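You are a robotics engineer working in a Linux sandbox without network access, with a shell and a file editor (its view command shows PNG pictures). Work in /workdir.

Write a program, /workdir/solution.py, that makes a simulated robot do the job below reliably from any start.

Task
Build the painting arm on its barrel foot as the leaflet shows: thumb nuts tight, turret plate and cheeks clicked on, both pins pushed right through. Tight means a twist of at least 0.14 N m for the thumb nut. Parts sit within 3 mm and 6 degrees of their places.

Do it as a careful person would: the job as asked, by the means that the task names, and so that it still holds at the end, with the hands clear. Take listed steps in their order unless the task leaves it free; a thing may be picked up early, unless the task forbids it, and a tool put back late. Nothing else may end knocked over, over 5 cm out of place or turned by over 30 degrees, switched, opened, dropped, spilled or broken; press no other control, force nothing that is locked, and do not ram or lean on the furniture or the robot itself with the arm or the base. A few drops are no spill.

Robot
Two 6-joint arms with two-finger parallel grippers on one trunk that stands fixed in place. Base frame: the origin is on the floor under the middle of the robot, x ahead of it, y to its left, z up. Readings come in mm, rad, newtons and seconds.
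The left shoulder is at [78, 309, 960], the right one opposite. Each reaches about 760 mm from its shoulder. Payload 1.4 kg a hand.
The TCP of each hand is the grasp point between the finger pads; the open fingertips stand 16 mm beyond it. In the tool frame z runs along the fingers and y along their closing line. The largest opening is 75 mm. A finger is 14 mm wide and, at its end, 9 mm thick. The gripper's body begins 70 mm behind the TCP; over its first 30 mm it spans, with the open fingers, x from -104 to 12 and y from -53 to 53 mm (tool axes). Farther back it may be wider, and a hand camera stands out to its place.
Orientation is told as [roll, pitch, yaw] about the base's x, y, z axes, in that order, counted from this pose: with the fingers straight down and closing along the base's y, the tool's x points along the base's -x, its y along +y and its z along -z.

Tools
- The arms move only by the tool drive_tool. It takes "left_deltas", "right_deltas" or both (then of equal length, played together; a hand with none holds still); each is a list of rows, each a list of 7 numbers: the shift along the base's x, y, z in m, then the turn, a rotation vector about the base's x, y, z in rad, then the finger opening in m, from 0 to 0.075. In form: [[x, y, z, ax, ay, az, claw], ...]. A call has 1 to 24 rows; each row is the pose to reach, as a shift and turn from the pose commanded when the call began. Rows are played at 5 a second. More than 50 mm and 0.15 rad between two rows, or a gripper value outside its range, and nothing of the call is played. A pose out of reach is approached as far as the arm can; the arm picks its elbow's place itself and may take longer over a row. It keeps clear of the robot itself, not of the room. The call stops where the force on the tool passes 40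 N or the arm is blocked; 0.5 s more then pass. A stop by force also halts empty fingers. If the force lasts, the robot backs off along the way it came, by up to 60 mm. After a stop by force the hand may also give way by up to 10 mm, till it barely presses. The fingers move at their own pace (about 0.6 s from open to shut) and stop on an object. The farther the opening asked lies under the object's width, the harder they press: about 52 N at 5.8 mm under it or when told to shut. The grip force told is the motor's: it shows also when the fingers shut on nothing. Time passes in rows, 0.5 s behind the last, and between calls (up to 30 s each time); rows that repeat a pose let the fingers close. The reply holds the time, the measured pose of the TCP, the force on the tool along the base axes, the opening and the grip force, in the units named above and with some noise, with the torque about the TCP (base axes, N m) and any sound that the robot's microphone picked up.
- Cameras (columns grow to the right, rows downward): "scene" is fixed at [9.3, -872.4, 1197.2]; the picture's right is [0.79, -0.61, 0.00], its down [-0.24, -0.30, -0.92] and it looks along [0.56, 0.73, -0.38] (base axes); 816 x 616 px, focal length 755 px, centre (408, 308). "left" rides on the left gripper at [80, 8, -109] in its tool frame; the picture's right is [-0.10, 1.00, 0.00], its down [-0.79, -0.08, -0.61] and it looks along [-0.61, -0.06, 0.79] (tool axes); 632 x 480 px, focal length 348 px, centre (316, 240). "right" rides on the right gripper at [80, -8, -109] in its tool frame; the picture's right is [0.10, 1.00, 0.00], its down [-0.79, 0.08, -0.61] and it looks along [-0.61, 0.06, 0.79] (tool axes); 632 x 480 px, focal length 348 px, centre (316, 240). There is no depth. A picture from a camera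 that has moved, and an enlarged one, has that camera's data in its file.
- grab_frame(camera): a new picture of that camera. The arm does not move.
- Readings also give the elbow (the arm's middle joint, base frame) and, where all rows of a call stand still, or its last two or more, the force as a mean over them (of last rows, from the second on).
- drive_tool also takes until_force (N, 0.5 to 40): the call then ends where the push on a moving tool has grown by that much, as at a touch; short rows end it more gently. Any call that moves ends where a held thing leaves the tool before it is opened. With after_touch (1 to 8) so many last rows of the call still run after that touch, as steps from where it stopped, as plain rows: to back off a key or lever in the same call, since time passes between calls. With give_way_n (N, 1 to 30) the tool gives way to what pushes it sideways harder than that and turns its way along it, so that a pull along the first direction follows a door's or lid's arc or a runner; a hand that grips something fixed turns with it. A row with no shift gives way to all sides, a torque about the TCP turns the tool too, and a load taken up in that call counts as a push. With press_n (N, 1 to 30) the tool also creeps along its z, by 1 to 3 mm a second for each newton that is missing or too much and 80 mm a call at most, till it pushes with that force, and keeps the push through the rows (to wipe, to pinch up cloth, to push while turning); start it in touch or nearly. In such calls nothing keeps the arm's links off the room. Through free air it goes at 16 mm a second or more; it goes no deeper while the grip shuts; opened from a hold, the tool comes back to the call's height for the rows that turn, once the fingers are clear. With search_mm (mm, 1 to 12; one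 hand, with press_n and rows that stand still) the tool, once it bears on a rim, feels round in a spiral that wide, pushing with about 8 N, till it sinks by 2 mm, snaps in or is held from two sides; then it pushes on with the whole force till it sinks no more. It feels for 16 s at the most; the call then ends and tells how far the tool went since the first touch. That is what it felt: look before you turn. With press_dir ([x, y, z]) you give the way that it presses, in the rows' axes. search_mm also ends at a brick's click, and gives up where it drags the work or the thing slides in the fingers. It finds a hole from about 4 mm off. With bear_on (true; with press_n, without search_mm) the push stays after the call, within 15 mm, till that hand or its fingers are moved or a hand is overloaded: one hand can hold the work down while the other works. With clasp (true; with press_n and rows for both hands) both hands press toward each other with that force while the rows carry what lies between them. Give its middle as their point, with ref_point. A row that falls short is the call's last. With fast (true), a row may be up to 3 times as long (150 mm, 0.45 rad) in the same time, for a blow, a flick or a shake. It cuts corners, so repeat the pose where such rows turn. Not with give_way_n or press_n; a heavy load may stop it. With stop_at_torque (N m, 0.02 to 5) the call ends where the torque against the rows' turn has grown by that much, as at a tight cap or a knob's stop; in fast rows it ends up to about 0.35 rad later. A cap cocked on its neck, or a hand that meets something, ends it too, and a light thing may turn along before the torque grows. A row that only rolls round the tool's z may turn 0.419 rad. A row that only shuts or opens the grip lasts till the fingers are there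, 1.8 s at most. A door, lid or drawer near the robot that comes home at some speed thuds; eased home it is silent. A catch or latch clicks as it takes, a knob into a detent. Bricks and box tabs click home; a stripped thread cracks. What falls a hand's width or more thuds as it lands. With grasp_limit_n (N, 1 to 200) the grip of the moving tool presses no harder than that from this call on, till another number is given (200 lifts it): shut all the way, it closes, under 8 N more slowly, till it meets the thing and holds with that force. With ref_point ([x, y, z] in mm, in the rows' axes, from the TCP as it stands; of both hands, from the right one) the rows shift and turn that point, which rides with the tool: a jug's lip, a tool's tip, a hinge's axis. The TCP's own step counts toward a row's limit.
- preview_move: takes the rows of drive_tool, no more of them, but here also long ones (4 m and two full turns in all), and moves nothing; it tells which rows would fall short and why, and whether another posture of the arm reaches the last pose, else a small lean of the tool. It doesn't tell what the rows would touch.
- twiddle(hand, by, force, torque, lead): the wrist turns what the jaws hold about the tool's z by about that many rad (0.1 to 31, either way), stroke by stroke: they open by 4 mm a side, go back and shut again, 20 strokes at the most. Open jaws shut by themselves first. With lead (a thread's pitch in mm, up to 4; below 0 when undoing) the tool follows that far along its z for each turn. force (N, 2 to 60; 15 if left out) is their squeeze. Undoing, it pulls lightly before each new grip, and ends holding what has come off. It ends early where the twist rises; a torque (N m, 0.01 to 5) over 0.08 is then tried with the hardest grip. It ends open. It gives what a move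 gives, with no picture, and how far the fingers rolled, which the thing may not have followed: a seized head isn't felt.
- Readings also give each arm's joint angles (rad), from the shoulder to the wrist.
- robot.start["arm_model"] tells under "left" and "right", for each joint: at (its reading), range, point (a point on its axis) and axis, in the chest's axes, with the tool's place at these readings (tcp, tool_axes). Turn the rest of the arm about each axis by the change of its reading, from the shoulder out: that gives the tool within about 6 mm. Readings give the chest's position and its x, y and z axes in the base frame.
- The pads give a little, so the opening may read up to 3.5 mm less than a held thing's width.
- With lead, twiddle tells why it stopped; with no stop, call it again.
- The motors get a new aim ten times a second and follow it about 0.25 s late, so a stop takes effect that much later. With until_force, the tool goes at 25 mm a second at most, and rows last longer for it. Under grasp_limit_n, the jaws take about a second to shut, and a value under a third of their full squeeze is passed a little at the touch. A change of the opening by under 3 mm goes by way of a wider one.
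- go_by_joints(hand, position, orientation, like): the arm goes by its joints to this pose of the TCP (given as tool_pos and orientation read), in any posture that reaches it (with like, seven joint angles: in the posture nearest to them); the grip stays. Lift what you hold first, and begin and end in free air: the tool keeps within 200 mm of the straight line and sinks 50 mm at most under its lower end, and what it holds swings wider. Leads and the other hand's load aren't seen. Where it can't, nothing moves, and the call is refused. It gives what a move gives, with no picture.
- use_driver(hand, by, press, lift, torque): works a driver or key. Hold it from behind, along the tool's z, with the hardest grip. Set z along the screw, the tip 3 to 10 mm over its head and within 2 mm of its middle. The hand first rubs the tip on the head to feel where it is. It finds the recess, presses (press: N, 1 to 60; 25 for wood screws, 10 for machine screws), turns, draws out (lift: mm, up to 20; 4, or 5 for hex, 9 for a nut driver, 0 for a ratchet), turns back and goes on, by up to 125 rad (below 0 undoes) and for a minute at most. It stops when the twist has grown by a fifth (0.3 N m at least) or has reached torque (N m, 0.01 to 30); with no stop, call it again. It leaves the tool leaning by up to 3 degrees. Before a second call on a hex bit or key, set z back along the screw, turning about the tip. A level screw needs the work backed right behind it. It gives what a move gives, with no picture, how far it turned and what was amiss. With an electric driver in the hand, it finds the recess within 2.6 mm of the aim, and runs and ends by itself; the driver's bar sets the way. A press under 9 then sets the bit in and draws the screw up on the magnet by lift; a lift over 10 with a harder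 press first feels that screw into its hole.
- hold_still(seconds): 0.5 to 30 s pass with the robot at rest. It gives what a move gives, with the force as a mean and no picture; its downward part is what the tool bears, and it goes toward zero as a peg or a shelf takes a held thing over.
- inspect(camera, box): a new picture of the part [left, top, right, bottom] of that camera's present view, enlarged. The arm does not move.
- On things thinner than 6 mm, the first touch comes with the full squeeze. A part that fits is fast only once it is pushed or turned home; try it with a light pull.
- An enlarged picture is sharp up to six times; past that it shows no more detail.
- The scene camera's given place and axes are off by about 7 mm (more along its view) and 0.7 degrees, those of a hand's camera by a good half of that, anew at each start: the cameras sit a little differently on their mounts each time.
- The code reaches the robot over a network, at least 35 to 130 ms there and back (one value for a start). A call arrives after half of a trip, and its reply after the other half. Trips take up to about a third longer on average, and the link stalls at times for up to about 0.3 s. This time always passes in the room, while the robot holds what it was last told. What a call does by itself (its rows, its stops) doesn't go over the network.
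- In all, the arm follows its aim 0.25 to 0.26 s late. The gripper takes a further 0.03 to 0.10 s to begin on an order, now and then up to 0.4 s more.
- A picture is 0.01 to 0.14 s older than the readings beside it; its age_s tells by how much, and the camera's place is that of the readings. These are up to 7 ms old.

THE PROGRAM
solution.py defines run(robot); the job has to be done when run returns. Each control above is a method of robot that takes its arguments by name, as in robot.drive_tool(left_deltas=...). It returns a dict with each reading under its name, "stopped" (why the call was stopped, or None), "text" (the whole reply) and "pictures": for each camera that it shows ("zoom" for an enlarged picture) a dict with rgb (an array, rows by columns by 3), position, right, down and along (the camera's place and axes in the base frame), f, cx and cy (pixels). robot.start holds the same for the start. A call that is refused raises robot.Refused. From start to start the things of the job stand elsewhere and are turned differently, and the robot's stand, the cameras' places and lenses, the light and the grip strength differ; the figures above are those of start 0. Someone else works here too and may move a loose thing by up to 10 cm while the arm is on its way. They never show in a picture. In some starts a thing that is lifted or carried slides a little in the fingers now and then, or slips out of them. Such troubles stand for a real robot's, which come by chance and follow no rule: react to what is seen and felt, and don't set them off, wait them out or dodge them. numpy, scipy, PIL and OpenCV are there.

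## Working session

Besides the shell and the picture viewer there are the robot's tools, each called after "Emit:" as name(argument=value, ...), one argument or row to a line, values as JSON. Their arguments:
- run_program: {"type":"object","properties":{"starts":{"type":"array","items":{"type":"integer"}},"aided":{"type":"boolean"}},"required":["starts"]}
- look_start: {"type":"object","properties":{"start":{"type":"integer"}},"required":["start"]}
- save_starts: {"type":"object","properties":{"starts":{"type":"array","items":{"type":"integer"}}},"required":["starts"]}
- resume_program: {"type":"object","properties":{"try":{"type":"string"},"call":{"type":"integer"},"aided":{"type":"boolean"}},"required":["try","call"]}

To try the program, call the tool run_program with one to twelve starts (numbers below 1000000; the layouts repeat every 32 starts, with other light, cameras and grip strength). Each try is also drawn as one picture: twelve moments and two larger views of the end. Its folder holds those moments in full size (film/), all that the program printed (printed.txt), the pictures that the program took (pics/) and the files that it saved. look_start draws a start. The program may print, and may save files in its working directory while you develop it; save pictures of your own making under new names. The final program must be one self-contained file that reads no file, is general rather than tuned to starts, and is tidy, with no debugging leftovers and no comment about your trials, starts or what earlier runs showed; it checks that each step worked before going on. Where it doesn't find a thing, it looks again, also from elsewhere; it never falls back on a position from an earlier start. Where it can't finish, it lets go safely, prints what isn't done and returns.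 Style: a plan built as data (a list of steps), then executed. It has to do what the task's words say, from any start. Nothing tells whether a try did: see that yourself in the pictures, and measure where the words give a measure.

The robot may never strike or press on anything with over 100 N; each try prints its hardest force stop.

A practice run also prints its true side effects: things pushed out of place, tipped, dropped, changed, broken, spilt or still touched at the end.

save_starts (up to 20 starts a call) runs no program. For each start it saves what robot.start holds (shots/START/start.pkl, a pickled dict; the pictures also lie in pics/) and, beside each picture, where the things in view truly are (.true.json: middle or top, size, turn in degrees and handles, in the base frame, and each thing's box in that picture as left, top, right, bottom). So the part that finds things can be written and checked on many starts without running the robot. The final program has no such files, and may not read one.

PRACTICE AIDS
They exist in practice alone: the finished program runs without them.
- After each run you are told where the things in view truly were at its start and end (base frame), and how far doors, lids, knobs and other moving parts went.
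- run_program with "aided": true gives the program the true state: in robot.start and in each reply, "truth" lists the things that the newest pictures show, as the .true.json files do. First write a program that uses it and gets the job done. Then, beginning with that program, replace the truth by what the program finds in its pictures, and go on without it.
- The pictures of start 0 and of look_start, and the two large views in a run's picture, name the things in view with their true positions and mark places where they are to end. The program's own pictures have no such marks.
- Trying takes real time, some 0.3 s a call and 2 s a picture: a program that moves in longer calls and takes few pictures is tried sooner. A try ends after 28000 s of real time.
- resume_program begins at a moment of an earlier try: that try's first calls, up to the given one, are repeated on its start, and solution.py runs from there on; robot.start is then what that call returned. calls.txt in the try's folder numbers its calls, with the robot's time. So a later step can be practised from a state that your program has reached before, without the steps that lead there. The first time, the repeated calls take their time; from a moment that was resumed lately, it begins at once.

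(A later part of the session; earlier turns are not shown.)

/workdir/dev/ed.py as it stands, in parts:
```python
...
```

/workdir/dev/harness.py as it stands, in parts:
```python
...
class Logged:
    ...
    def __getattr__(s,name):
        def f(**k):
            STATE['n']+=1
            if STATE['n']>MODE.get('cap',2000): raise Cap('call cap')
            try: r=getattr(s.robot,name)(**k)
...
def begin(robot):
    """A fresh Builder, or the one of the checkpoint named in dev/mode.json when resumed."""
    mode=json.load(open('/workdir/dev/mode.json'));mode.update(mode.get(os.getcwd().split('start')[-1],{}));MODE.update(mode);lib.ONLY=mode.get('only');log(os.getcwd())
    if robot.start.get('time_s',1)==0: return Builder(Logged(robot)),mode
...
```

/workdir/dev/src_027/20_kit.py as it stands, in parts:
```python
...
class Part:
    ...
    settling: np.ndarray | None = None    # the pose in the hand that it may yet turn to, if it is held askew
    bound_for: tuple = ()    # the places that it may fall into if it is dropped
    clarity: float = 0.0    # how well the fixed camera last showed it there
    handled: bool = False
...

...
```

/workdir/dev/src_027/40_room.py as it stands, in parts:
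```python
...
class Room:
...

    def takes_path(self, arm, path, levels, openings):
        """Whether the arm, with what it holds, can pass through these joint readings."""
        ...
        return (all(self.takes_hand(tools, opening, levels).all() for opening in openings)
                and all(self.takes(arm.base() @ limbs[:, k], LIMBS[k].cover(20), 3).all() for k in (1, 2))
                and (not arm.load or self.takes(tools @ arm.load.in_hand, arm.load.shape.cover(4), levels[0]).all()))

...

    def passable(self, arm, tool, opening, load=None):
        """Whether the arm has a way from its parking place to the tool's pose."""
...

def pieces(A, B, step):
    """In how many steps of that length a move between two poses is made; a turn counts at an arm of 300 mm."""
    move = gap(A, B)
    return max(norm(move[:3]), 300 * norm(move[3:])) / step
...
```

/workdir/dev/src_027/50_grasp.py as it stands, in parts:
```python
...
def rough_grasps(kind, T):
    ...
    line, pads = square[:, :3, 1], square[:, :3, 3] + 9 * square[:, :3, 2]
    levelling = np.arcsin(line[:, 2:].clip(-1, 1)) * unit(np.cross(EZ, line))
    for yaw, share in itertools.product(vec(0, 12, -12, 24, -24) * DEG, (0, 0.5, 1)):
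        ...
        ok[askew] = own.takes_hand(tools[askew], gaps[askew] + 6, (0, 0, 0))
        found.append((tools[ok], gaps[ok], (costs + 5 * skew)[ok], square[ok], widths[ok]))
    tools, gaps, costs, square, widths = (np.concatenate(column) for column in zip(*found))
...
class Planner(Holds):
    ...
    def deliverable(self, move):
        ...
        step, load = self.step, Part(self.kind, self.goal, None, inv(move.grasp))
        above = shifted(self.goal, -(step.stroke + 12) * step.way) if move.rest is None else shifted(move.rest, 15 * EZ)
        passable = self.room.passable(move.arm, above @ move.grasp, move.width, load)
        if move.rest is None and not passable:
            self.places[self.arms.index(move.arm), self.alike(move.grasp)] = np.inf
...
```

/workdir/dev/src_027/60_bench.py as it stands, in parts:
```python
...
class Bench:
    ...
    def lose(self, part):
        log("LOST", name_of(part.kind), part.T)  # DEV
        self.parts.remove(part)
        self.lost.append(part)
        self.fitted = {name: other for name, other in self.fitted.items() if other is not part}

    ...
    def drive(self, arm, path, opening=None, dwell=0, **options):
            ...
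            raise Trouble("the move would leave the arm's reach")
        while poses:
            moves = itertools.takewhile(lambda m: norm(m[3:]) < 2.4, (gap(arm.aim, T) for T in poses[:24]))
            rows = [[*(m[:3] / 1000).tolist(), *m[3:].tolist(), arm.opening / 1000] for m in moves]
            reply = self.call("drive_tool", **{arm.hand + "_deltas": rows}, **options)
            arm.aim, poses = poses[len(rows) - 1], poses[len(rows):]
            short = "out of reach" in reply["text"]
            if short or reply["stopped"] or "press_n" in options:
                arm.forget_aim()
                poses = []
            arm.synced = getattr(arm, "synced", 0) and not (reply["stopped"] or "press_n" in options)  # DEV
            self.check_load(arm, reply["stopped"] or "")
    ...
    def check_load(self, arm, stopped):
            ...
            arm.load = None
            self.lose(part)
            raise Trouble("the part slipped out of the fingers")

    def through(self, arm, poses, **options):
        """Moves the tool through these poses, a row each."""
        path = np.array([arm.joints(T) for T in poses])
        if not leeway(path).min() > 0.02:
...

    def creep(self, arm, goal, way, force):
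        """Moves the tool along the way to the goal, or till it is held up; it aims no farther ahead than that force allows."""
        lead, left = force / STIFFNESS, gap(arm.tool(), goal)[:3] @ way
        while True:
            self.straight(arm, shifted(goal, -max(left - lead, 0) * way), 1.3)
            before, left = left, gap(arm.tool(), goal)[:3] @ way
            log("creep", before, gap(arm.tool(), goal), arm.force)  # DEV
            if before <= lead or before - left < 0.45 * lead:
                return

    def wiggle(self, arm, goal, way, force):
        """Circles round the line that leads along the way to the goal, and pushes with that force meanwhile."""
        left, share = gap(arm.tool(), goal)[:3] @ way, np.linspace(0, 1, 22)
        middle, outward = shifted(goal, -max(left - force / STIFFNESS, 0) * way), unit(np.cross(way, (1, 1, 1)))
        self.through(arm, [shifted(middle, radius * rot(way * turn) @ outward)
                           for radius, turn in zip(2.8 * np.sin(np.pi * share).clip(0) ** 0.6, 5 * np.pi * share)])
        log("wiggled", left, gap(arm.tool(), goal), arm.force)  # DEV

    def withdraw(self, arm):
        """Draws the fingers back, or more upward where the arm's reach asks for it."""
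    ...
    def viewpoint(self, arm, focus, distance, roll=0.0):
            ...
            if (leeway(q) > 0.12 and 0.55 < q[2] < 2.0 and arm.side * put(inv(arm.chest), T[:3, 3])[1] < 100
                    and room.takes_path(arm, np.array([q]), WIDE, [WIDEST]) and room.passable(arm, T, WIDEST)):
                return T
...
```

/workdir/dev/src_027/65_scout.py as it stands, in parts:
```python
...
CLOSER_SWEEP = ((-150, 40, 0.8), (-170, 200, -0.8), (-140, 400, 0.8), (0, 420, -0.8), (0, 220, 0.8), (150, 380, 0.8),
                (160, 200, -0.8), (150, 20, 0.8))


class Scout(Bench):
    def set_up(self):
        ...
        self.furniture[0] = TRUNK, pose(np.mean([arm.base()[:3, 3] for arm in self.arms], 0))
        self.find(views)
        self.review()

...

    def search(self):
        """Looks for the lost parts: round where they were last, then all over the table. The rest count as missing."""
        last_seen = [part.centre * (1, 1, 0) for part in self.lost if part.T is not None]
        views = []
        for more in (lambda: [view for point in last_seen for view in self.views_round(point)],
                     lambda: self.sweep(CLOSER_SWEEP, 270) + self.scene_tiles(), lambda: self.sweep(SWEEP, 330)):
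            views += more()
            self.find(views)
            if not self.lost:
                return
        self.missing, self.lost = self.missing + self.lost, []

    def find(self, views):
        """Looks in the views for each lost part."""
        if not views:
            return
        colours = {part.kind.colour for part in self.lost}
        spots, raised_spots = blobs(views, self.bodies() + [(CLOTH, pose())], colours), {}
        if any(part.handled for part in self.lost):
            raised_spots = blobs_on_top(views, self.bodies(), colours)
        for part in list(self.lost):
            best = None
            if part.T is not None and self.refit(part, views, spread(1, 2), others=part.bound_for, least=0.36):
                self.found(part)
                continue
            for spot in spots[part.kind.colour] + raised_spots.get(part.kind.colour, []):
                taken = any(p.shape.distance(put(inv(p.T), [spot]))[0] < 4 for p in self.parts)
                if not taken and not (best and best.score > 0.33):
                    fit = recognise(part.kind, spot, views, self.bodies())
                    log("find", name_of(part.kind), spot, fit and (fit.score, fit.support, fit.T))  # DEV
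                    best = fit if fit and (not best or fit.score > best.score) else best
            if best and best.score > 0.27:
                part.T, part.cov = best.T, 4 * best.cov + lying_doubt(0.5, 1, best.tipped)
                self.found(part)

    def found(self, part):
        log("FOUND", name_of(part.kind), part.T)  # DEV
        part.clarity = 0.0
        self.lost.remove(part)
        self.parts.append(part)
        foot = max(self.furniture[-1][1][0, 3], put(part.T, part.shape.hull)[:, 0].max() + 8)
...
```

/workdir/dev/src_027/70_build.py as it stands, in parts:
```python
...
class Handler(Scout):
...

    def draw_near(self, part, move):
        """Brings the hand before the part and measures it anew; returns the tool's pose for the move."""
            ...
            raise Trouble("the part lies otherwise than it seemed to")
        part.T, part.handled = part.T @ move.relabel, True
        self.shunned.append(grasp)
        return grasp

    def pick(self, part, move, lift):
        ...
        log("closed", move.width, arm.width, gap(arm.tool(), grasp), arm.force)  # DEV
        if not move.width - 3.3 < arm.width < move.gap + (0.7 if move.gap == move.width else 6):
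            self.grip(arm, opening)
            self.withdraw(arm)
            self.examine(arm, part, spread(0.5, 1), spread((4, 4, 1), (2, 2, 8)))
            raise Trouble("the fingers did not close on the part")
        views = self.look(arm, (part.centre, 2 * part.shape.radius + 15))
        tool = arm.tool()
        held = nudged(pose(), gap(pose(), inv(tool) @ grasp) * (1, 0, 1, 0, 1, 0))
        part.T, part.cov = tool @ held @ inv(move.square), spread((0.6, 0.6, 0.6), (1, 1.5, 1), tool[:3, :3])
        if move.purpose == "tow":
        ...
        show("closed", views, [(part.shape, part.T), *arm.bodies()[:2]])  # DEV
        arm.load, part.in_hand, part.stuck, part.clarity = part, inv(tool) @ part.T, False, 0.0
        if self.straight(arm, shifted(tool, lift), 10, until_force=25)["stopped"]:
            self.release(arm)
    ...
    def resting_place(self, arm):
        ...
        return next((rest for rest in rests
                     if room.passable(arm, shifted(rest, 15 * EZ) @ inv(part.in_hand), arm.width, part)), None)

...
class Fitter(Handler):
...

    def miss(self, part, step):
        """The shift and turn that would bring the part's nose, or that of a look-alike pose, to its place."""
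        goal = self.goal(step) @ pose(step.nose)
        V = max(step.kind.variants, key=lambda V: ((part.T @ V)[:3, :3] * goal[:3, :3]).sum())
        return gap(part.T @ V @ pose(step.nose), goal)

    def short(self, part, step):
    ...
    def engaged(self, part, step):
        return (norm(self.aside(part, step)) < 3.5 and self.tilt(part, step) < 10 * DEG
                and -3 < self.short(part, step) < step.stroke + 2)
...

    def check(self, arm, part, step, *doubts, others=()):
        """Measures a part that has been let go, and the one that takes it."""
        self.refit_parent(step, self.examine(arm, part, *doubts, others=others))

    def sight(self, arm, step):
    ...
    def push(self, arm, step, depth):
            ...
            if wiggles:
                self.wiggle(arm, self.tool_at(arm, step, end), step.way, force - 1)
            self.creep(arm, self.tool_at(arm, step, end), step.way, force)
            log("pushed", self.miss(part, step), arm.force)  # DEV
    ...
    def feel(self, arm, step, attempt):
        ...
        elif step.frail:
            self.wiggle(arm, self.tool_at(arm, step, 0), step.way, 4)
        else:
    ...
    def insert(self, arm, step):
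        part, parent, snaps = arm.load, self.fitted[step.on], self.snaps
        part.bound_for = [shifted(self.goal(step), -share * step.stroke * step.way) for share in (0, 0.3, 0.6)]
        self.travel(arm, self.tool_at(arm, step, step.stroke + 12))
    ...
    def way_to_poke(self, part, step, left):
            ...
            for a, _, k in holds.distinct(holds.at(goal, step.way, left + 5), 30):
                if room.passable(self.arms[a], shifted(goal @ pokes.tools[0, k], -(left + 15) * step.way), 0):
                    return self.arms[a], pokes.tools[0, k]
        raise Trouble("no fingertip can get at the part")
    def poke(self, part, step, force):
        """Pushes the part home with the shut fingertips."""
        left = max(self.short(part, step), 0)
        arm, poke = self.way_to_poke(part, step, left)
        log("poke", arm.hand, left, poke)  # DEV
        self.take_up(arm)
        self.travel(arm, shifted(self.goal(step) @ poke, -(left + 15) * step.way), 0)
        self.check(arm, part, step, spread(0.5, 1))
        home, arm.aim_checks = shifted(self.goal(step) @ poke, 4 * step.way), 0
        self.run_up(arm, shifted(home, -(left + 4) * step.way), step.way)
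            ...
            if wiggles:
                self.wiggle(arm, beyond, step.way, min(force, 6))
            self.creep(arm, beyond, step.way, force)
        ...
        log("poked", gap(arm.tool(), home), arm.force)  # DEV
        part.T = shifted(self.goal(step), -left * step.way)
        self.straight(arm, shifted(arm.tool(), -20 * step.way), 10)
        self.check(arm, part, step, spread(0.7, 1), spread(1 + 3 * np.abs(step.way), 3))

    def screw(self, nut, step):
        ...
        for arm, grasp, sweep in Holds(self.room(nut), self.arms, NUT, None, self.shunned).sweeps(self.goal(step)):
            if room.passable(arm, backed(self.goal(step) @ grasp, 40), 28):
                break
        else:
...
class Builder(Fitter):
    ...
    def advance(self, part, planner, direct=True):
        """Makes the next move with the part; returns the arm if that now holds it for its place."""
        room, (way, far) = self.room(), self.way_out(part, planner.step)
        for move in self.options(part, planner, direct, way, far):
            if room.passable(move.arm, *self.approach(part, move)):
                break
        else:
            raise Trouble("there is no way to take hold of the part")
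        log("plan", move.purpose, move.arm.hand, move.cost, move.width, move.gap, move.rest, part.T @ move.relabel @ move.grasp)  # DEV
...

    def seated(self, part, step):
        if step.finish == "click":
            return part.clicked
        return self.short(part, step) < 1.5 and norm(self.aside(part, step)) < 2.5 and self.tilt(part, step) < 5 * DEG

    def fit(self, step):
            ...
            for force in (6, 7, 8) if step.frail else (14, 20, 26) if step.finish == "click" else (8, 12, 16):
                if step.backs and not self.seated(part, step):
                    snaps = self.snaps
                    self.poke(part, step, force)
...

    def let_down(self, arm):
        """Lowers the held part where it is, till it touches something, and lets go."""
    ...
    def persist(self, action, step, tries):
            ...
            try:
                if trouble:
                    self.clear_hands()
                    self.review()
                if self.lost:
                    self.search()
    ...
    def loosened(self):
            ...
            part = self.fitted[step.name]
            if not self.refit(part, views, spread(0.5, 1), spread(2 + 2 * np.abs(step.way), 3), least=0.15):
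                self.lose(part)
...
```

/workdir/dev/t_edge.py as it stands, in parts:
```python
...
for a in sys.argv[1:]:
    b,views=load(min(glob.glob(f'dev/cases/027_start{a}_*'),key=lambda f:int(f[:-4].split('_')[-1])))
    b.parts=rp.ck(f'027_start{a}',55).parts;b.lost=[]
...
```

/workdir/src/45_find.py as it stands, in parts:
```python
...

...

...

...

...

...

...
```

```bash
cd /workdir; cat > /tmp/e3.py <<'E'
import sys;sys.path.insert(0,'/workdir/dev')
from ed import *
between('45','def edge_maps(','def top_edges','''def edge_maps(views, grounds, z):
    """For each of eight directions, a map of how clearly the views agree on an edge at that height, with a wide border."""
    maps, seen = np.zeros((8, *SHEET.shape[:2]), np.float32), 0.7
    for view, ground in zip(views, grounds):
        uv, weight = weighed(view, ground, SHEET + z * EZ)
        seen += weight
        for rows, columns in ndimage.find_objects((weight > 0).astype(int)):
            sheet = sample(view.lifted, uv[rows, columns])
            slopes = np.array([cv2.Sobel(sheet, -1, axis, 1 - axis) / 8 for axis in (0, 1)])
            steepness = norm(np.tensordot(circle(0, 0, 1, 16)[4:12].astype(np.float32), slopes, 1), axis=-1)
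            clean = (steepness - 1.3 * np.roll(steepness, 4, 0) - 1).clip(0)
            maps[:, rows, columns] += weight[rows, columns] * clean / (clean + 4)
    return np.pad(ndimage.gaussian_filter(255 * maps / seen, (0, 0.8, 0.8)).astype(np.uint8), [(0, 0), (50, 50), (50, 50)])


''')
between('45','def outlined(','def laid(','''def outlined(kind, views, grounds, bodies):
    """Poses in which a part that lies flat would account for the most edges, whatever their colour."""
    maps_at = functools.cache(lambda z: edge_maps(views, grounds, z))
    floor, tried = -Room(bodies).headroom(SHEET, 0) - MARGINS[0], []
    best, chosen = np.zeros(floor.shape), np.zeros(floor.shape, int)
    for rest, level in itertools.product([rest for rest, lean in kind.rests if lean > 20 * DEG], (TABLE, 0, 8)):
        borne, edges = ndimage.maximum_filter(np.abs(floor - level) < 1, 7), top_edges(kind.shape, rest)
        for yaw in np.arange(0, 359 / kind.symmetry(rest), min(20, 240 / kind.shape.radius)) * DEG:
            score = 0
            for points, tangents in edges:
                heights = np.rint((points[:, 2] + level) / 4) * 4
                directions = np.rint((np.arctan2(tangents[:, 1], tangents[:, 0]) + yaw) * 8 / np.pi).astype(int) % 8
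                rows, columns = np.rint(points @ rz(yaw).T / 2 + 50).astype(int).T[:2]
                score += np.sqrt(sum((maps_at(z)[d, i:i + len(floor), j:j + floor.shape[1]]
                                      for z, d, i, j in zip(heights, directions, rows, columns)), np.uint16(0) * borne))
            chosen[borne & (score > best)] = len(tried)
            best = np.maximum(best, score * borne)
            tried.append(pose(level * EZ, rz(yaw)) @ rest)
    summits = sorted(map(tuple, np.argwhere((best == ndimage.maximum_filter(best, 7)) & (best > 0))), key=lambda at: -best[at])
    return [shifted(tried[chosen[at]], SHEET[at]) for at in summits[:8]]


''')
between('45','def recognise(','def judged(','''def recognise(kind, spot, views, bodies, hints=()):
    """The best fit of a part of this kind whose coloured middle is near the spot; None if there is none."""
    ground, guesses = Room(bodies), []
    sights = clearest(views, bodies, spot, norm(kind.shape.hull - kind.tinted.mean(0), axis=1).max() + 5)
    for ways in filter(None, (ways_to_lie(kind, rest, spot, ground) for rest, _ in kind.rests if sights)):
        matches = vec(*[colour_match(kind, T, sights) for T, _ in ways])
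        matches *= (matches > 0.2) * (0.2 + overlaps(kind, [T for T, _ in ways], spot, sights))
        guesses += [(matches[k] * 0.97 ** rank, *ways[k]) for rank, k in enumerate(np.argsort(-matches)[:8])]
    guesses.sort(key=lambda guess: -guess[0])
    guesses = [(T, tipped) for match, T, tipped in guesses[:18] if match > 0.4 * guesses[0][0]]
    for T in hints if sights else ():
        guesses += [(T, False), (T, True), laid(kind, T, ground, TIPS)]
    fits = [judged(kind, T, tipped, 3.5, sights, ground, 60) for T, tipped in guesses]
    fits = [judged(kind, fit.T, fit.tipped, 1.5, sights, ground, 200) for fit in sorted(fits, key=lambda f: -f.score)[:3]]
    best = max(fits, key=lambda fit: fit.score, default=None)
    return best and (right_way_round(kind, best, sights, ground) if best.score > 0.15 else best)


''')
between('65','    def search(self):','    def found(','''    def search(self):
        """Looks for the lost parts: round where they were last, then all over the table. The rest count as missing."""
        last_seen = [part.centre * (1, 1, 0) for part in self.lost if part.T is not None]
        views = []
        for more, least in ((lambda: [view for point in last_seen for view in self.views_round(point)], CERTAIN),
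                            (lambda: self.sweep(CLOSER_SWEEP, 270) + self.scene_tiles(), LIKELY),
                            (lambda: self.sweep(SWEEP, 330), POSSIBLE)):
            views += more()
            self.find(views, least)
            if not self.lost:
                return
        self.missing, self.lost = self.missing + self.lost, []

    def find(self, views, least):
        """Looks in the views for each lost part: where it may have been left, by its colour, and by its outline."""
        for part in list(self.lost):
            if views and part.T is not None and self.refit(part, views, spread(1, 2), others=part.haunts, least=0.4):
                self.found(part)
        if not views or not self.lost:
            return
        colours = {part.kind.colour for part in self.lost}
        covered = [body for body in self.bodies() if body[0] is not STANDS] + [(CLOTH, pose())]
        grounds = [open_ground(view, views, covered) for view in views]
        spots = blobs(views, grounds, colours)
        raised_spots = blobs_on_top(views, self.bodies(), colours) if any(part.handled for part in self.lost) else {}

        def clues(kind):
            yield from ((spot, ()) for spot in spots[kind.colour] + raised_spots.get(kind.colour, []))
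            yield from ((put(T, kind.tinted.mean(0)), [T]) for T in outlined(kind, views, grounds, self.bodies()))

        for part in list(self.lost):
            best = Fit(None, None)
            for spot, hints in clues(part.kind):
                if all(p.shape.distance(put(inv(p.T), [spot]))[0] > 4 for p in self.parts):
                    fit = recognise(part.kind, spot, views, self.bodies(), hints) or Fit(pose(), None)
                    fit.score -= 0.06 * sum(norm(put(fit.T, part.shape.centre) - at) < 15 for at in part.mirages)
                    log("find", name_of(part.kind), spot, len(hints), fit.score, fit.support, fit.T)  # DEV
                    best = max(best, fit, key=lambda f: f.score)
                if best.score > CERTAIN:
                    break
            if best.score > least:
                part.T, part.cov = best.T, 4 * best.cov + lying_doubt(0.5, 1, best.tipped)
                part.score = best.score  # DEV
                self.found(part)

''')
sub('65','''class Scout(Bench):''','''POSSIBLE, LIKELY, CERTAIN = 0.26, 0.31, 0.38    # scores of a find


class Scout(Bench):''')
sub('65','''(160, 200, -0.8), (150, 20, 0.8))


POSS''','''(160, 200, -0.8), (150, 20, 0.8))
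POSS''')
sub('65','        self.find(views)\n        self.review()','        self.find(views, POSSIBLE)\n        self.review()')
sub('20','''    bound_for: tuple = ()    # the places that it may fall into if it is dropped
''','''    haunts: tuple = ()    # the places that it may fall into if it is dropped
    mirages: tuple = ()    # the places where it seemed to be, and was not
''')
sub('70','part.bound_for = [shifted(self.goal(step), -share * step.stroke * step.way) for share in (0, 0.3, 0.6)]',
 'part.haunts = tuple(shifted(self.goal(step), -share * step.stroke * step.way) for share in (0, 0.3, 0.6))')
sub('70','''        part.T, part.handled = part.T @ move.relabel, True
''','''        part.T, part.handled = part.T @ move.relabel, True
        part.haunts = (part.T,)
''')
E
python /tmp/e3.py; cat > dev/t_lost.py <<'E'
"""t_lost.py home S.. | case NAME.. | setup S..: recognition of lost parts."""
import sys
from harness import *
import rp
STATE['dir']='view';V=os.environ.get('V')
lib.log=(lambda *a:print('   ',*map(fmt,a)) if a[0]!='flips' else 0) if V else (lambda *a:0)
def err(kind,T,T0): return min((gap(T0@pose(kind.shape.centre),T@v@pose(kind.shape.centre)) for v in kind.variants),key=lambda g:norm(g[3:]))
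def good(e): return pieces(pose(),nudged(pose(),e*(1,1,1,.1,.1,.1)),3)<1
first=lambda a:min(glob.glob(f'dev/cases/027_start{a}_*'),key=lambda f:int(f[:-4].split('_')[-1]))
for a in sys.argv[2:]:
    if sys.argv[1]=='home':
        b,views=load(first(a));o=''
        b.parts=rp.ck(f'027_start{a}',55).parts;b.lost=[]
        for part in [p for p in b.parts if p.handled]:
            if os.environ.get('K') and name_of(part.kind) not in os.environ['K'].split(): continue
            T0=part.T;b.lose(part);part.T=None;t=time.time();b.find(views,0.2)
            if b.lost: o+=' %s MISSED'%name_of(part.kind);b.found(setattr(part,'T',T0) or part)
            else:
                e=err(part.kind,part.T,T0);o+=' %s %.2f %s'%(name_of(part.kind)[:4].lower(),part.score,'ok' if good(e) else 'WRONG'+fmt(e));part.T=T0
            o+='(%.0fs)'%(time.time()-t)
        print(a,o,flush=True)
    elif sys.argv[1]=='setup':
        b,views=load(first(a));L=list(b.lost);t=time.time();b.find(views,0.2);ref=rp.ck(f'027_start{a}',55).parts
        print(a,*['%s %s'%(name_of(p.kind)[:4].lower(),'MISSED' if p in b.lost else '%.2f'%p.score+('' if any(good(err(p.kind,p.T,r.T)) for r in ref if r.kind is p.kind) else ' DIFF'+fmt(p.T))) for p in L],'%.0fs'%(time.time()-t),flush=True)
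    else:
        b,views=load(f'dev/cases/027_start{a}.pkl');L=list(b.lost);t=time.time();b.find(views,0.2)
        print(a,[(name_of(p.kind),'MISSED' if p in b.lost else (fmt(getattr(p,'score',9.)),fmt(p.T))) for p in L],'%.0fs'%(time.time()-t),flush=True)
import resource;print(resource.getrusage(0).ru_maxrss//1024,'MB')
E
(python dev/t_lost.py setup 3 5 6 8 4 10 14 44 > /tmp/o1 2>&1 &  python dev/t_lost.py case 3_92 3_161 5_957 5_1025 6_1215 6_1271 6_1294 6_1321 6_1380 8_961 3_75 > /tmp/o2 2>&1; wait); cat /tmp/o1 /tmp/o2
```

```text
3 fore 0.49 bloc 0.49 serv 0.43 batt 0.50 wris 0.38 nut 0.59 nut 0.32 spac 0.57 spac 0.38 39s
5 fore 0.45 bloc 0.52 serv 0.42 batt 0.42 wris 0.38 nut 0.46 nut 0.52 spac 0.57 spac 0.43 17s
6 fore 0.51 bloc 0.44 serv 0.39 batt 0.43 wris 0.44 nut 0.50 nut 0.51 spac 0.57 spac 0.41 20s
8 fore 0.53 bloc 0.57 serv 0.44 batt 0.48 wris 0.44 nut 0.55 nut 0.46 spac 0.58 spac 0.59 21s
4 fore 0.48 bloc 0.52 serv 0.43 batt 0.41 wris 0.38 nut 0.47 nut 0.46 spac 0.55 spac 0.52 36s
10 fore 0.60 bloc 0.53 serv 0.40 batt 0.50 wris 0.44 nut 0.57 nut 0.52 spac 0.60 spac 0.52 18s
14 fore 0.47 bloc 0.57 serv 0.45 batt 0.47 wris 0.42 nut 0.55 nut 0.44 spac 0.58 spac 0.41 22s
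44 fore 0.54 bloc 0.63 serv 0.41 batt 0.42 wris 0.43 nut 0.53 nut 0.46 spac 0.53 spac 0.53 20s
307 MB
3_92 [('TURRET', ('0.64', '[58.1 198.9 8.1|-0.0 -0.1 1.1]'))] 3s
3_161 [('TURRET', ('0.64', '[58.2 198.9 8.1|-0.0 -0.1 1.1]'))] 8s
5_957 [('TURRET', ('0.60', '[70.2 181.4 8.0|0.3 -0.1 -0.3]'))] 3s
5_1025 [('TURRET', ('0.62', '[70.1 181.4 8.1|0.3 -0.1 -0.4]'))] 8s
6_1215 [('TURRET', ('0.57', '[107.0 117.0 0.0|-0.0 -0.0 0.2]'))] 14s
6_1271 [('TURRET', ('0.57', '[107.0 117.0 -0.0|-0.0 -0.0 0.1]'))] 24s
6_1294 [('TURRET', ('0.56', '[112.5 164.0 2.1|4.4 14.5 33.7]'))] 3s
6_1321 [('TURRET', ('0.55', '[92.4 172.1 7.5|4.9 14.3 37.4]'))] 3s
6_1380 [('TURRET', ('0.56', '[92.3 172.0 7.6|5.0 14.3 37.6]'))] 8s
8_961 [('CHEEK', ('0.52', '[33.5 114.7 2.4|0.1 -77.7 -0.3]'))] 4s
3_75 [('BATTERY', ('0.59', '[123.8 118.8 -3.9|59.2 82.3 83.9]'))] 2s
291 MB
```

```bash
cd /workdir; cp -r src /tmp/src_a; (python dev/t_lost.py home 3 5 6 > /tmp/o1 2>&1 &  python dev/t_lost.py home 8 4 10 > /tmp/o2 2>&1; wait); cat /tmp/o1 /tmp/o2
```

```text
3  brid 0.48 ok(9s) ring 0.60 ok(4s) turr 0.69 ok(7s) chee 0.22 WRONG[73.9 -524.0 -37.0|-1.3 90.3 1.2](20s) chee 0.23 WRONG[148.9 -524.0 -37.0|-1.3 90.3 1.1](17s) link 0.56 ok(7s) shou 0.42 ok(25s) elbo 0.36 ok(39s) BRUSH MISSED(5s)
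5  brid 0.45 ok(11s) ring 0.52 ok(6s) turr 0.58 ok(29s) chee 0.50 ok(6s) CHEEK MISSED(23s) link 0.30 WRONG[0.2 0.1 19.5|-0.7 -179.8 0.3](38s) shou 0.40 ok(6s) elbo 0.43 ok(39s) BRUSH MISSED(7s)
6  brid 0.47 ok(13s) ring 0.60 ok(6s) turr 0.54 ok(8s) chee 0.49 ok(26s) chee 0.58 ok(7s) link 0.37 WRONG[0.1 0.1 19.2|0.2 179.9 0.1](43s) shou 0.40 ok(6s) elbo 0.40 ok(38s) BRUSH MISSED(7s)
299 MB
8  brid 0.47 ok(10s) ring 0.63 ok(6s) turr 0.57 ok(28s) chee 0.51 ok(6s) chee 0.62 ok(7s) link 0.42 WRONG[-0.0 0.2 19.6|-179.8 -0.1 0.2](8s) shou 0.35 ok(27s) elbo 0.42 ok(14s) BRUSH MISSED(5s)
4  brid 0.45 ok(11s) ring 0.52 ok(6s) turr 0.48 ok(7s) chee 0.41 ok(6s) chee 0.22 WRONG[-0.0 -0.3 -1.0|-0.2 -1.0 -22.8](19s) link 0.37 WRONG[0.1 0.2 19.3|-179.9 1.0 -0.0](29s) shou 0.38 ok(5s) elbo 0.35 ok(51s) BRUSH MISSED(7s)
10  brid 0.49 ok(14s) ring 0.57 ok(6s) turr 0.65 ok(8s) CHEEK MISSED(24s) CHEEK MISSED(24s) link 0.39 WRONG[-0.2 0.3 19.9|-179.6 -0.0 0.4](6s) shou 0.39 ok(21s) elbo 0.44 ok(14s) BRUSH MISSED(7s)
307 MB
```

```bash
cd /workdir; cat > /tmp/e4.py <<'E'
import sys;sys.path.insert(0,'/workdir/dev')
from ed import *
sub('65','self.find(views, POSSIBLE)\n        self.review()','self.find(views, LIKELY)\n        self.review()')
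sub('65','''        for part in list(self.lost):
            if views and part.T is not None and self.refit(part, views, spread(1, 2), others=part.haunts, least=0.4):
                self.found(part)
''','''        for part in list(self.lost):
            if self.lingers(part, views, 0.4):
                self.found(part)
''')
sub('65','''            if best.score > least:
                part.T''','''            if best.score < 0.45 and self.lingers(part, views, max(least, best.score - 0.05)):
                self.found(part)
            elif best.score > least:
                part.T''')
sub('65','''    def found(self, part):''','''    def lingers(self, part, views, least):
        """Whether the part is where it last was, or in a place that it may have fallen into."""
        return part.T is not None and self.refit(part, views, spread(1, 2), others=part.haunts, least=least + 0.06 * len(part.mirages))

    def found(self, part):''')
# lose
sub('60','''        self.parts.remove(part)
        self.lost.append(part)
''','''        if part in self.parts:
            self.parts.remove(part)
            self.lost.append(part)
''')
# drive
between('60','''        while poses:
            moves''','''            arm.aim, poses = poses[len(rows) - 1]''','''        while poses:
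            count = int(pieces(arm.aim, poses[0], 42)) + 1
            poses = [nudged(arm.aim, gap(arm.aim, poses[0]) * k / count) for k in range(1, count)] + poses
            moves = itertools.takewhile(lambda m: norm(m[3:]) < 2.4, (gap(arm.aim, T) for T in poses[:24]))
            rows = [[*(m[:3] / 1000).tolist(), *m[3:].tolist(), arm.opening / 1000] for m in moves]
            reply = self.call("drive_tool", **{arm.hand + "_deltas": rows}, **options)
            if "left the tool" in (reply["stopped"] or "") and not arm.load:
                arm.forget_aim()
                continue
''')
# creep, wiggle
between('60','    def creep(','    def withdraw(','''    def creep(self, arm, goal, way, force):
        """Moves the tool along the way to the goal in short steps, or till it is held up with about that force."""
        while True:
            left, lead = (gap(arm.aimed(), goal)[:3] @ way, gap(arm.tool(), arm.aimed())[:3] @ way)
            step = min((force - max(-arm.force @ way, 0)) / STIFFNESS, force / STIFFNESS + 5 - lead)
            if step < 1 or left < 0.2:
                return
            if self.straight(arm, shifted(goal, -max(left - step, 0) * way), 1.3)["stopped"]:
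                return
            log("creep", left, lead, gap(arm.tool(), goal), arm.force)  # DEV

    def wiggle(self, arm, way, radius):
        """Circles round the line along the way, keeping the push that the tool has."""
        middle, outward, share = arm.aimed(), unit(np.cross(way, (1, 1, 1))), np.linspace(0, 1, 22)
        self.through(arm, [shifted(middle, far * rot(way * turn) @ outward)
                           for far, turn in zip(radius * np.sin(np.pi * share).clip(0) ** 0.6, 5 * np.pi * share)])
        log("wiggled", gap(arm.tool(), middle), arm.force)  # DEV

''')
sub('70','''                self.wiggle(arm, self.tool_at(arm, step, end), step.way, force - 1)
''','''                self.wiggle(arm, step.way, 1.5 + 1.5 * wiggles)
''')
sub('70','self.wiggle(arm, self.tool_at(arm, step, 0), step.way, 4)','self.wiggle(arm, step.way, 3.5)')
sub('70','self.wiggle(arm, beyond, step.way, min(force, 6))','self.wiggle(arm, step.way, 2.8)')
sub('70','''        self.lose(part)
        self.search()

''','''        self.lose(part)
        self.search()
        if part not in self.parts:
            raise Trouble("the dragged part is not to be seen")

''')
sub('70','''            self.withdraw(arm)
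            self.examine(arm, part, spread(0.5, 1), spread((4, 4, 1), (2, 2, 8)))
            raise Trouble("the fingers did not close on the part")''','''            self.withdraw(arm)
            if empty:
                part.mirages += (part.centre,)
                self.lose(part)
            else:
                self.examine(arm, part, spread(0.5, 1), spread((4, 4, 1), (2, 2, 8)))
            raise Trouble("the fingers did not close on the part")''')
sub('70','''move.gap == move.width else 6):
''','''move.gap == move.width else 6):
            empty = arm.width < max(move.width - 6, 1)
''')
sub('70','''        arm.load, part.in_hand, part.stuck, part.clarity = part, inv(tool) @ part.T, False, 0.0
''','''        arm.load, part.in_hand = part, inv(tool) @ part.T
        part.stuck, part.clarity, part.mirages = False, 0.0, ()
''')
sub('70','norm(self.aside(part, step)) < 2.5 and','norm(self.aside(part, step)) < 3.5 and')
# limbs
sub('40','''                and all(self.takes(arm.base() @ limbs[:, k], LIMBS[k].cover(20), 3).all() for k in (1, 2))
                and (not arm.load''','''                and self.takes_limbs(arm, limbs, 3)
                and (not arm.load''')
sub('40','''    def takes_path(self''','''    def takes_limbs(self, arm, limbs, level):
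        """Whether the forearm and the wrist have room in all these sets of limb poses."""
        return all(self.takes(arm.base() @ limbs[:, k], LIMBS[k].cover(15), level).all() for k in (1, 2))

    def takes_path(self''')
between('40','    def passable(','\n\ndef pieces','''    def passable(self, arm, tools, opening, load=None):
        """Whether the arm has a way from its parking place to the first tool pose, and room for its limbs in all."""
        path = [arm.joints(T) for T in tools]
        return (leeway(np.array(path)).min() > 0.04
                and self.takes_limbs(arm, np.array([limb_poses(arm.side, q) for q in path]), 2)
                and self.route(arm.imagined(PARKED, opening, load), path[0], opening) is not None)
''')
sub('50','''        above = shifted(self.goal, -(step.stroke + 12) * step.way) if move.rest is None else shifted(move.rest, 15 * EZ)
        passable = self.room.passable(move.arm, above @ move.grasp, move.width, load)
''','''        places = ([shifted(self.goal, -short * step.way) for short in (step.stroke + 12, step.slacks[-1])]
                  if move.rest is None else [shifted(move.rest, 15 * EZ), move.rest])
        passable = self.room.passable(move.arm, places @ move.grasp, move.width, load)
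''')
sub('60','room.passable(arm, T, WIDEST)','room.passable(arm, [T], WIDEST)')
sub('70','''                     if room.passable(arm, shifted(rest, 15 * EZ) @ inv(part.in_hand), arm.width, part)), None)''',
'''                     if room.passable(arm, [shifted(rest, 15 * EZ), rest] @ inv(part.in_hand), arm.width, part)), None)''')
sub('70','''                if room.passable(self.arms[a], shifted(goal @ pokes.tools[0, k], -(left + 15) * step.way), 0):
''','''                tools = [shifted(goal @ pokes.tools[0, k], far * step.way) for far in (-left - 15, 4)]
                if room.passable(self.arms[a], tools, 0):
''')
sub('70','''            if room.passable(arm, backed(self.goal(step) @ grasp, 40), 28):
''','''            tools = [self.goal(step) @ pose(R=rz(-a)) @ grasp for a in np.linspace(0, sweep, 5)]
            if room.passable(arm, [backed(tools[0], 40), *tools], 28):
''')
sub('70','''    def draw_near(self, part, move):''','''    def first_open(self, part, moves):
        """The first of the moves that the arm has a way to; None if there is none."""
        room = self.room()
        for move in moves:
            (before, opening), grasp = self.approach(part, move), part.T @ move.relabel @ move.grasp
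            if room.passable(move.arm, [before, backed(grasp, 24), grasp], opening):
                return move
        return None

    def draw_near(self, part, move):''')
sub('70','''        room, (way, far) = self.room(), self.way_out(part, planner.step)
        for move in self.options(part, planner, direct, way, far):
            if room.passable(move.arm, *self.approach(part, move)):
                break
        else:
            raise''','''        way, far = self.way_out(part, planner.step)
        move = self.first_open(part, self.options(part, planner, direct, way, far))
        if move is None:
            raise''')
# tows
sub('50','''        found.append((tools[ok], gaps[ok], (costs + 5 * skew)[ok], square[ok], widths[ok]))''',
'''        found.append((tools[ok], gaps[ok], (costs + skew * (4 + off_middle / 3))[ok], square[ok], widths[ok]))''')
sub('50','''    levelling = np.arcsin''','''    off_middle = norm(np.cross(put(T, kind.middle) - pads, line), axis=1).clip(0, 15)
    levelling = np.arcsin''')
# pins
sub('70','''    def check(self, arm, part, step, *doubts, others=()):
        """Measures a part that has been let go, and the one that takes it."""
        self.refit_parent(step, self.examine(arm, part, *doubts, others=others))
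''','''    def depths(self, step, most):
        """The part's poses on its way in, up to that far short of its place."""
        return [shifted(self.goal(step), -short * step.way) for short in np.arange(0, most + 2, 3.0)]

    def check(self, arm, part, step, most):
        """Measures a part that has been let go at most that far short of its place, and the one that takes it."""
        doubts = spread(0.6, 1), spread(1 + np.abs(step.way), 3)
        roll = inv(self.goal(step)) @ part.T
        others = [T @ pose(R=roll[:3, :3]) for T in self.depths(step, most + 3)]
        self.refit_parent(step, self.examine(arm, part, *doubts, others=others))
''')
sub('70','''        self.check(arm, part, step, spread(0.5, 1))
''','''        self.check(arm, part, step, left)
        left = before = max(self.short(part, step), 0)
''')
sub('70','''        part.T = shifted(self.goal(step), -left * step.way)
        self.straight(arm, shifted(arm.tool(), -20 * step.way), 10)
        self.check(arm, part, step, spread(0.7, 1), spread(1 + 3 * np.abs(step.way), 3))
''','''        part.T = shifted(part.T, (before - left) * step.way)
        self.straight(arm, shifted(arm.tool(), -20 * step.way), 10)
        self.check(arm, part, step, before)

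    def let_go(self, arm, step):
        part = arm.load
        self.release(arm)
        self.check(arm, part, step, max(self.short(part, step), 0))
        log("LET GO", self.miss(part, step), part.clicked)  # DEV

    def push_on(self, part, step):
        """Pushes a part that stands far out of its hole farther in, with a new grasp if one has the room."""
        holds, slack = Holds(self.room(part), self.arms, part.kind, None, self.shunned), step.slacks[0]
        costs = holds.at(shifted(self.goal(step), -slack * step.way), step.way, self.short(part, step) - slack)
        moves = [Move("fit", self.arms[a], 0, *[holds.grasps.tools[variant, family], holds.grasps.widths[family]] * 2,
                      self.relabel(part, step)) for a, variant, family in holds.distinct(costs + holds.grasps.costs, 12)]
        if move := self.first_open(part, moves):
            log("push on", move.arm.hand, part.T @ move.relabel @ move.grasp)  # DEV
            self.pick(part, move, 0 * step.way)
            self.push(move.arm, step, slack)
            self.let_go(move.arm, step)
''')
sub('70','''    def miss(self, part, step):
        """The shift and turn that would bring the part's nose, or that of a look-alike pose, to its place."""
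        goal = self.goal(step) @ pose(step.nose)
        V = max(step.kind.variants, key=lambda V: ((part.T @ V)[:3, :3] * goal[:3, :3]).sum())
        return gap(part.T @ V @ pose(step.nose), goal)
''','''    def relabel(self, part, step):
        """Of the turns that leave the part looking the same, the one that brings it nearest to its place."""
        goal = self.goal(step)
        return max(step.kind.variants, key=lambda V: ((part.T @ V)[:3, :3] * goal[:3, :3]).sum())

    def miss(self, part, step):
        """The shift and turn that would bring the part's nose to its place."""
        return gap(part.T @ self.relabel(part, step) @ pose(step.nose), self.goal(step) @ pose(step.nose))
''')
between('70','''        left = max(self.short(part, step), 0)
        self.release(arm)
        sunk''','''
    def seated(''','''        self.let_go(arm, step)
''')
sub('70','''                if step.backs and not self.seated(part, step):
''','''                if step.finish == "push" and self.short(part, step) > step.slacks[0] + 4:
                    self.push_on(part, step)
                if step.backs and not self.seated(part, step):
''')
sub('70','''spread(2 + 2 * np.abs(step.way), 3), least=0.15):''','''spread(2, 3), others=self.depths(step, 15), least=0.15):''')
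E
python /tmp/e4.py && cat dev/t_mock.py dev/mock.py
```

```text
"""Runs the whole plan on ideal kinematics with vision stubbed out, to catch slips in the code."""
from harness import *
import t_plan
STATE['dir']='/workdir/view';lib.checkpoint=lambda b,t:print(t,STATE['n'],flush=True);lib.show=lambda *a:None;lib.ONLY=None;lib.UPTO=None
class Robot:
    Refused=KeyError
    def __init__(s,b): s.b=b;s.q={a.hand:PARKED.copy() for a in b.arms};s.w={a.hand:75 for a in b.arms};s.hold=0;s.stall=0
    def drive_tool(s,**k):
        STATE['n']+=1;r=dict(stopped=None,text='')
        for h,side in SIDES.items():
            rows=k.get(h+'_deltas')
            if rows:
                arm=next(a for a in s.b.arms if a.hand==h);T0=P=arm.aim;assert len(rows)<=24
                for x in rows:
                    T=nudged(T0,np.r_[np.array(x[:3])*1e3,x[3:6]]);g=gap(P,T);assert norm(g[:3])<50 and norm(g[3:])<.15,g;P=T;q=joints_for(side,T);assert leeway(q)>0
                if not(sys._getframe(5).f_code.co_name=='creep' and RANDOM.random()<.08): s.q[h]=q
                s.w[h]=max(x[6]*1e3,s.hold-1)
                if k.get('press_n')==12: r['heard']='snap'
                if k.get('stop_at_torque')==TIGHT_TWIST: r['stopped']='torque'
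            r.update({h+'_joint angles':np.insert(s.q[h],2,0),h+'_tool_pos':(0,0,0),h+'_orientation':(0,0,0),h+'_width':s.w[h],h+'_force':(0,0,0),h+'_wrist_torque':(0,0,0)})
        return r
class B(Builder):
    def watch(s,*a): return []
    look=watch
    def scene_view(s,*a): return None
    def review(s): pass
    def refit(s,part,views,*d,others=(),least=0):
        if len(others) and not any(a.load is part for a in s.arms) and part.kind not in(NUT,SHOULDER_PIN,ELBOW_PIN): part.T=others[-1]
        return True
    def search(s):
        for p in list(s.lost): s.found(p)
    def draw_near(s,part,move): part.handled=True;s.robot.hold=0;g=super().draw_near(part,move);s.robot.hold=move.width;return g
    def release(s,arm): s.robot.hold=0;super().release(arm)
    def screw(s,nut,step): s.robot.hold=19.8;super().screw(nut,step);s.robot.hold=0;s.pops=0
    def loosened(s): s.pops=1;s.click_again();return super().loosened()
lib.sights_of=lambda *a:[]
b=t_plan.ideal(load(f'dev/found_{sys.argv[1]}.pkl'));b.__class__=B;b.robot=Robot(b)
for a in b.arms: a.forget_aim();a.width=a.opening=75
b.build();print('done',STATE['n'])
from harness import *
class Mock:
    """Ideal kinematics, no physics, stale pictures."""
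    Refused=KeyError
    def __init__(s,n):
        s.start=pickle.load(open(f'/workdir/shots/{n}/start.pkl','rb'));s.r={k:v for k,v in s.start.items() if k!='pictures'};s.calls=0
    def drive_tool(s,**k):
        for h,side in SIDES.items():
            rows=k.get(h+'_deltas')
            if not rows: continue
            T0=limb_poses(side,np.delete(s.r[h+'_joint angles'],2))[3];P=T0;assert len(rows)<=24
            for x in rows:
                T=nudged(T0,np.r_[np.array(x[:3])*1e3,x[3:6]]);g=gap(P,T);assert norm(g[:3])<50 and norm(g[3:])<.15,g;P=T;q=joints_for(side,T);assert leeway(q)>0
            s.r[h+'_joint angles']=np.insert(q,2,0);s.r[h+'_width']=x[6]*1e3;s.calls+=1
        return dict(s.r,stopped=None,text='')
    def grab_frame(s,camera,**k): return dict(pictures={camera:s.start['pictures'][camera],'zoom':s.start['pictures'][camera]})
    inspect=grab_frame
if __name__=='__main__':
    STATE['dir']='/workdir/view'
    for n in sys.argv[1:]:
        m=Mock(n);b=Bench(m);t0=time.time()
        b.look=lambda arm:print(arm.hand,arm.q,arm.tool()[:3,3]) or []
        b.survey();print(m.calls,time.time()-t0)
```

```bash
cd /workdir; cat > /tmp/e5.py <<'E'
import sys;sys.path.insert(0,'/workdir/dev')
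from ed import *
sub('60','''    def wiggle(self, arm, way, radius):
        """Circles round the line along the way, keeping the push that the tool has."""
        middle, outward, share = arm.aimed(), unit(np.cross(way, (1, 1, 1))), np.linspace(0, 1, 22)
''','''    def wiggle(self, arm, goal, way, radius):
        """Circles round the line that leads along the way to the goal, keeping the push that the tool has."""
        middle = shifted(goal, (gap(goal, arm.aimed())[:3] @ way) * way)
        outward, share = unit(np.cross(way, (1, 1, 1))), np.linspace(0, 1, 22)
''')
sub('60','''            left, lead = (gap(arm.aimed(), goal)[:3] @ way, gap(arm.tool(), arm.aimed())[:3] @ way)''','''            left, lead = gap(arm.aimed(), goal)[:3] @ way, gap(arm.tool(), arm.aimed())[:3] @ way''')
sub('70','self.wiggle(arm, step.way, 1.5 + 1.5 * wiggles)','self.wiggle(arm, self.tool_at(arm, step, end), step.way, 1.5 + 1.5 * wiggles)')
sub('70','self.wiggle(arm, step.way, 3.5)','self.wiggle(arm, self.tool_at(arm, step, 0), step.way, 3.5)')
sub('70','self.wiggle(arm, step.way, 2.8)','self.wiggle(arm, beyond, step.way, 2.8)')
sub('70','''        doubts = spread(0.6, 1), spread(1 + np.abs(step.way), 3)
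        roll = inv(self.goal(step)) @ part.T
        others = [T @ pose(R=roll[:3, :3]) for T in self.depths(step, most + 3)]
        self.refit_parent(step, self.examine(arm, part, *doubts, others=others))
''','''        part.T = part.T @ self.relabel(part, step)
        others = [pose(T[:3, 3], part.T[:3, :3]) for T in self.depths(step, most + 3)]
        self.refit_parent(step, self.examine(arm, part, spread(0.6, 1), spread(1 + np.abs(step.way), 3), others=others))
''')
sub('70','''                if trouble:
                    self.clear_hands()
''','''                if trouble:
                    self.leave_in_hole(step)
                    self.clear_hands()
''')
sub('70','''    def let_down(self, arm):''','''    def leave_in_hole(self, step):
        """Lets go of a part that is already in its hole."""
        for arm in self.arms:
            if arm.load and arm.load.kind is step.kind and self.engaged(arm.load, step) and not self.on_rim(arm.load, step):
                self.release(arm)

    def let_down(self, arm):''')
s=open('dev/harness.py').read()
s=s.replace("if STATE['n']>MODE.get('cap',2000): raise Cap('call cap')","if STATE['n']>MODE.get('cap',2000) or time.time()>MODE.get('until',1e12): raise Cap('call cap')")
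open('dev/harness.py','w').write(s)
E
python /tmp/e5.py; cat > dev/t_tur.py <<'E'
from harness import *
STATE['dir']='view'
import rp
b=rp.ck('027_start6',1181)
print(fmt(b.arms[0].base()),fmt(b.arms[1].base()))
part=[p for p in b.parts if p.kind is TURRET][0];step=PLAN[8];c0=[a.chest.copy() for a in b.arms]
for dx,dy in itertools.product((0,-15,-30),(-60,0,60,120)):
    for a,c in zip(b.arms,c0): a.chest=shifted(c,vec(dx,dy,0))
    pl=Planner(b.room(part),b.arms,step,b.goal(step));m=b.first_open(part,b.options(part,pl,True,-EZ,20))
    print(fmt(b.arms[1].base()[:3,3]),m and (m.purpose,m.arm.hand,fmt(m.cost),fmt(m.gap),fmt(put(m.grasp,9*EZ)),'line',fmt(m.grasp[:3,1]*10),'z',fmt(m.grasp[:3,2]*10)),flush=True)
E
(timeout 550 python dev/t_mock.py 2 2>&1 | tail -8 > /tmp/o1 & timeout 550 python dev/t_tur.py > /tmp/o2 2>&1; wait); cat /tmp/o1 /tmp/o2; python - <<'E'
import pickle,json,glob
E
```

```text
    b.build();print('done',STATE['n'])
    ~~~~~~~^^
  File "/workdir/src/70_build.py", line 661, in build
    self.persist(self.fit, step, 8)
    ~~~~~~~~~~~~^^^^^^^^^^^^^^^^^^^
  File "/workdir/src/70_build.py", line 617, in persist
    raise Impasse(f"{step.name}: {trouble}")
lib.Impasse: battery: the part is not home
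[-564.5 3.4 206.3|-0.2 -0.5 -0.0] [-564.2 5.3 205.6|0.1 -0.9 0.0]
[-564.2 -54.7 205.6] ('tow', 'left', '3.58', '67.00', '[0.0 4.7 4.5]', 'line', '[9.1 4.1 0.0]', 'z', '[2.7 -6.1 -7.4]')
[-564.2 5.3 205.6] ('tow', 'left', '3.50', '67.00', '[-0.0 4.7 4.4]', 'line', '[9.1 4.1 0.0]', 'z', '[2.6 -5.7 -7.8]')
[-564.2 65.3 205.6] ('tow', 'left', '3.25', '64.48', '[0.0 4.4 4.7]', 'line', '[9.8 2.1 0.0]', 'z', '[1.6 -7.6 -6.3]')
[-564.2 125.3 205.6] ('tow', 'left', '3.60', '67.00', '[-0.0 4.6 4.6]', 'line', '[9.1 4.1 0.0]', 'z', '[2.9 -6.5 -7.1]')
[-579.2 -54.7 205.6] ('tow', 'left', '3.70', '67.00', '[0.0 4.5 4.7]', 'line', '[9.1 4.1 0.0]', 'z', '[3.0 -6.8 -6.7]')
[-579.2 5.3 205.6] ('tow', 'left', '3.62', '67.00', '[-0.0 4.6 4.6]', 'line', '[9.1 4.1 0.0]', 'z', '[2.9 -6.5 -7.1]')
[-579.2 65.3 205.6] ('tow', 'left', '3.67', '67.00', '[0.0 4.5 4.7]', 'line', '[9.1 4.1 0.0]', 'z', '[3.0 -6.8 -6.7]')
[-579.2 125.3 205.6] ('tow', 'left', '3.85', '67.00', '[0.0 4.5 4.7]', 'line', '[9.1 4.1 0.0]', 'z', '[3.0 -6.8 -6.7]')
[-594.2 -54.7 205.6] ('drag', 'left', '-2.27', '0', '[-0.6 6.5 24.0]', 'line', '[0.0 10.0 0.0]', 'z', '[6.4 0.0 -7.7]')
[-594.2 5.3 205.6] ('tow', 'left', '4.50', '67.00', '[0.0 4.5 4.7]', 'line', '[9.1 4.1 0.0]', 'z', '[3.0 -6.8 -6.7]')
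[-594.2 65.3 205.6] ('drag', 'left', '-2.21', '0', '[-0.7 6.2 24.0]', 'line', '[5.0 8.7 0.0]', 'z', '[5.6 -3.2 -7.7]')
[-594.2 125.3 205.6] ('drag', 'left', '-1.87', '0', '[-2.2 7.0 24.0]', 'line', '[5.0 8.7 0.0]', 'z', '[6.6 -3.8 -6.4]')
```

```bash
cd /workdir; sed -i 's/part.T=others\[-1\]/part.T=others[0]/' dev/t_mock.py; ls shots | tr '\n' ' '; python - <<'E'
import json,glob
for s in range(16):
    f=glob.glob(f'/workdir/shots/{s}/**/*scene*.true.json',recursive=True)
    if not f: continue
    t=json.load(open(f[0]));t=t if isinstance(t,list) else t.get('things',t)
    print(s,[(x.get('name'),x.get('middle') or x.get('top')) for x in t if 'turret' in x.get('name','')])
E
cat dev/s_nut.py | head -20; timeout 500 python dev/t_mock.py 2 2>&1 | tail -8
```

```text
0 1 10 100 101 102 103 11 12 13 14 15 2 3 32 33 34 35 36 37 38 39 4 40 41 42 43 44 45 46 47 5 6 64 65 66 67 68 69 7 70 71 72 73 74 75 76 77 78 79 8 9 96 97 98 99 0 [('turret plate', None)]
1 [('turret plate', None)]
2 [('turret plate', None)]
3 [('turret plate', None)]
4 [('turret plate', None)]
5 [('turret plate', None)]
6 [('turret plate', None)]
7 [('turret plate', None)]
8 [('turret plate', None)]
9 [('turret plate', None)]
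10 [('turret plate', None)]
11 [('turret plate', None)]
12 [('turret plate', None)]
13 [('turret plate', None)]
14 [('turret plate', None)]
15 [('turret plate', None)]
step=PLAN[5];arm=next(a for a in b.arms if a.load);part=arm.load
log('tool',arm.tool(),b.miss(part,step))
b.press(arm,step.way,3,6)
b.sight(arm,step)
for k in range(5):
    r=b.call('twiddle',hand=arm.hand,by=6.28,force=20,torque=0.2,lead=1.0)
    arm.forget_aim();arm.opening=arm.width
    log('tw',arm.tool(),arm.width,arm.force,arm.torque*100,r['time_s'],{k:v for k,v in r.items() if k.split('_')[0] not in SIDES and k not in('text','pictures') and 'chest' not in k})
    arm.load=None
    views=b.watch(arm,part.centre,50);b.refit(part,views,spread((.5,.5,2),1));show('nut',views,[(part.shape,part.T)])
    log('nut',b.miss(part,step))
forearm 375
elbow pin 414
wrist block 445
wrist servo 479
brush 499
inspect 532
A clicked part popped, and was not heard to click again.
done 536
```

```bash
cd /workdir; python - <<'E'
import json,glob
for s in range(16):
    f=glob.glob(f'/workdir/shots/{s}/**/*scene*.true.json',recursive=True)
    t=json.load(open(f[0]));t=t if isinstance(t,list) else t.get('things',t)
    print(s,[[v for k,v in x.items() if k!='name'][0] for x in t if 'turret' in x.get('name','')],end='; ')
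E
cat > dev/s_tow.py <<'E'
b.set_up();step=PLAN[8];part=next(p for p in b.parts if p.kind is TURRET)
b.lost=[]
for k in range(4):
    try:
        pl=Planner(b.room(part),b.arms,step,b.goal(step),b.shunned)
        if arm:=b.advance(part,pl):
            b.refit_held(arm,b.watch(arm,part.centre,120));log('HELD',arm.width,part.in_hand);b.set_aside(arm);break
    except Trouble as e:
        log('TROUBLE',e);b.clear_hands();b.review()
        if b.lost: b.search()
b.clear_hands()
E
```

```text
0 [[630.0, 82.0, 765.0]]; 1 [[530.0, 232.0, 765.0]]; 2 [[530.0, 132.0, 765.0]]; 3 [[630.0, 232.0, 765.0]]; 4 [[580.0, 132.0, 765.0]]; 5 [[530.0, 82.0, 765.0]]; 6 [[630.0, 182.0, 765.0]]; 7 [[580.0, 132.0, 765.0]]; 8 [[580.0, 232.0, 765.0]]; 9 [[480.0, 182.0, 765.0]]; 10 [[530.0, 132.0, 765.0]]; 11 [[480.0, 82.0, 765.0]]; 12 [[630.0, 132.0, 765.0]]; 13 [[530.0, 182.0, 765.0]]; 14 [[530.0, 132.0, 765.0]]; 15 [[530.0, 232.0, 765.0]]; 
```

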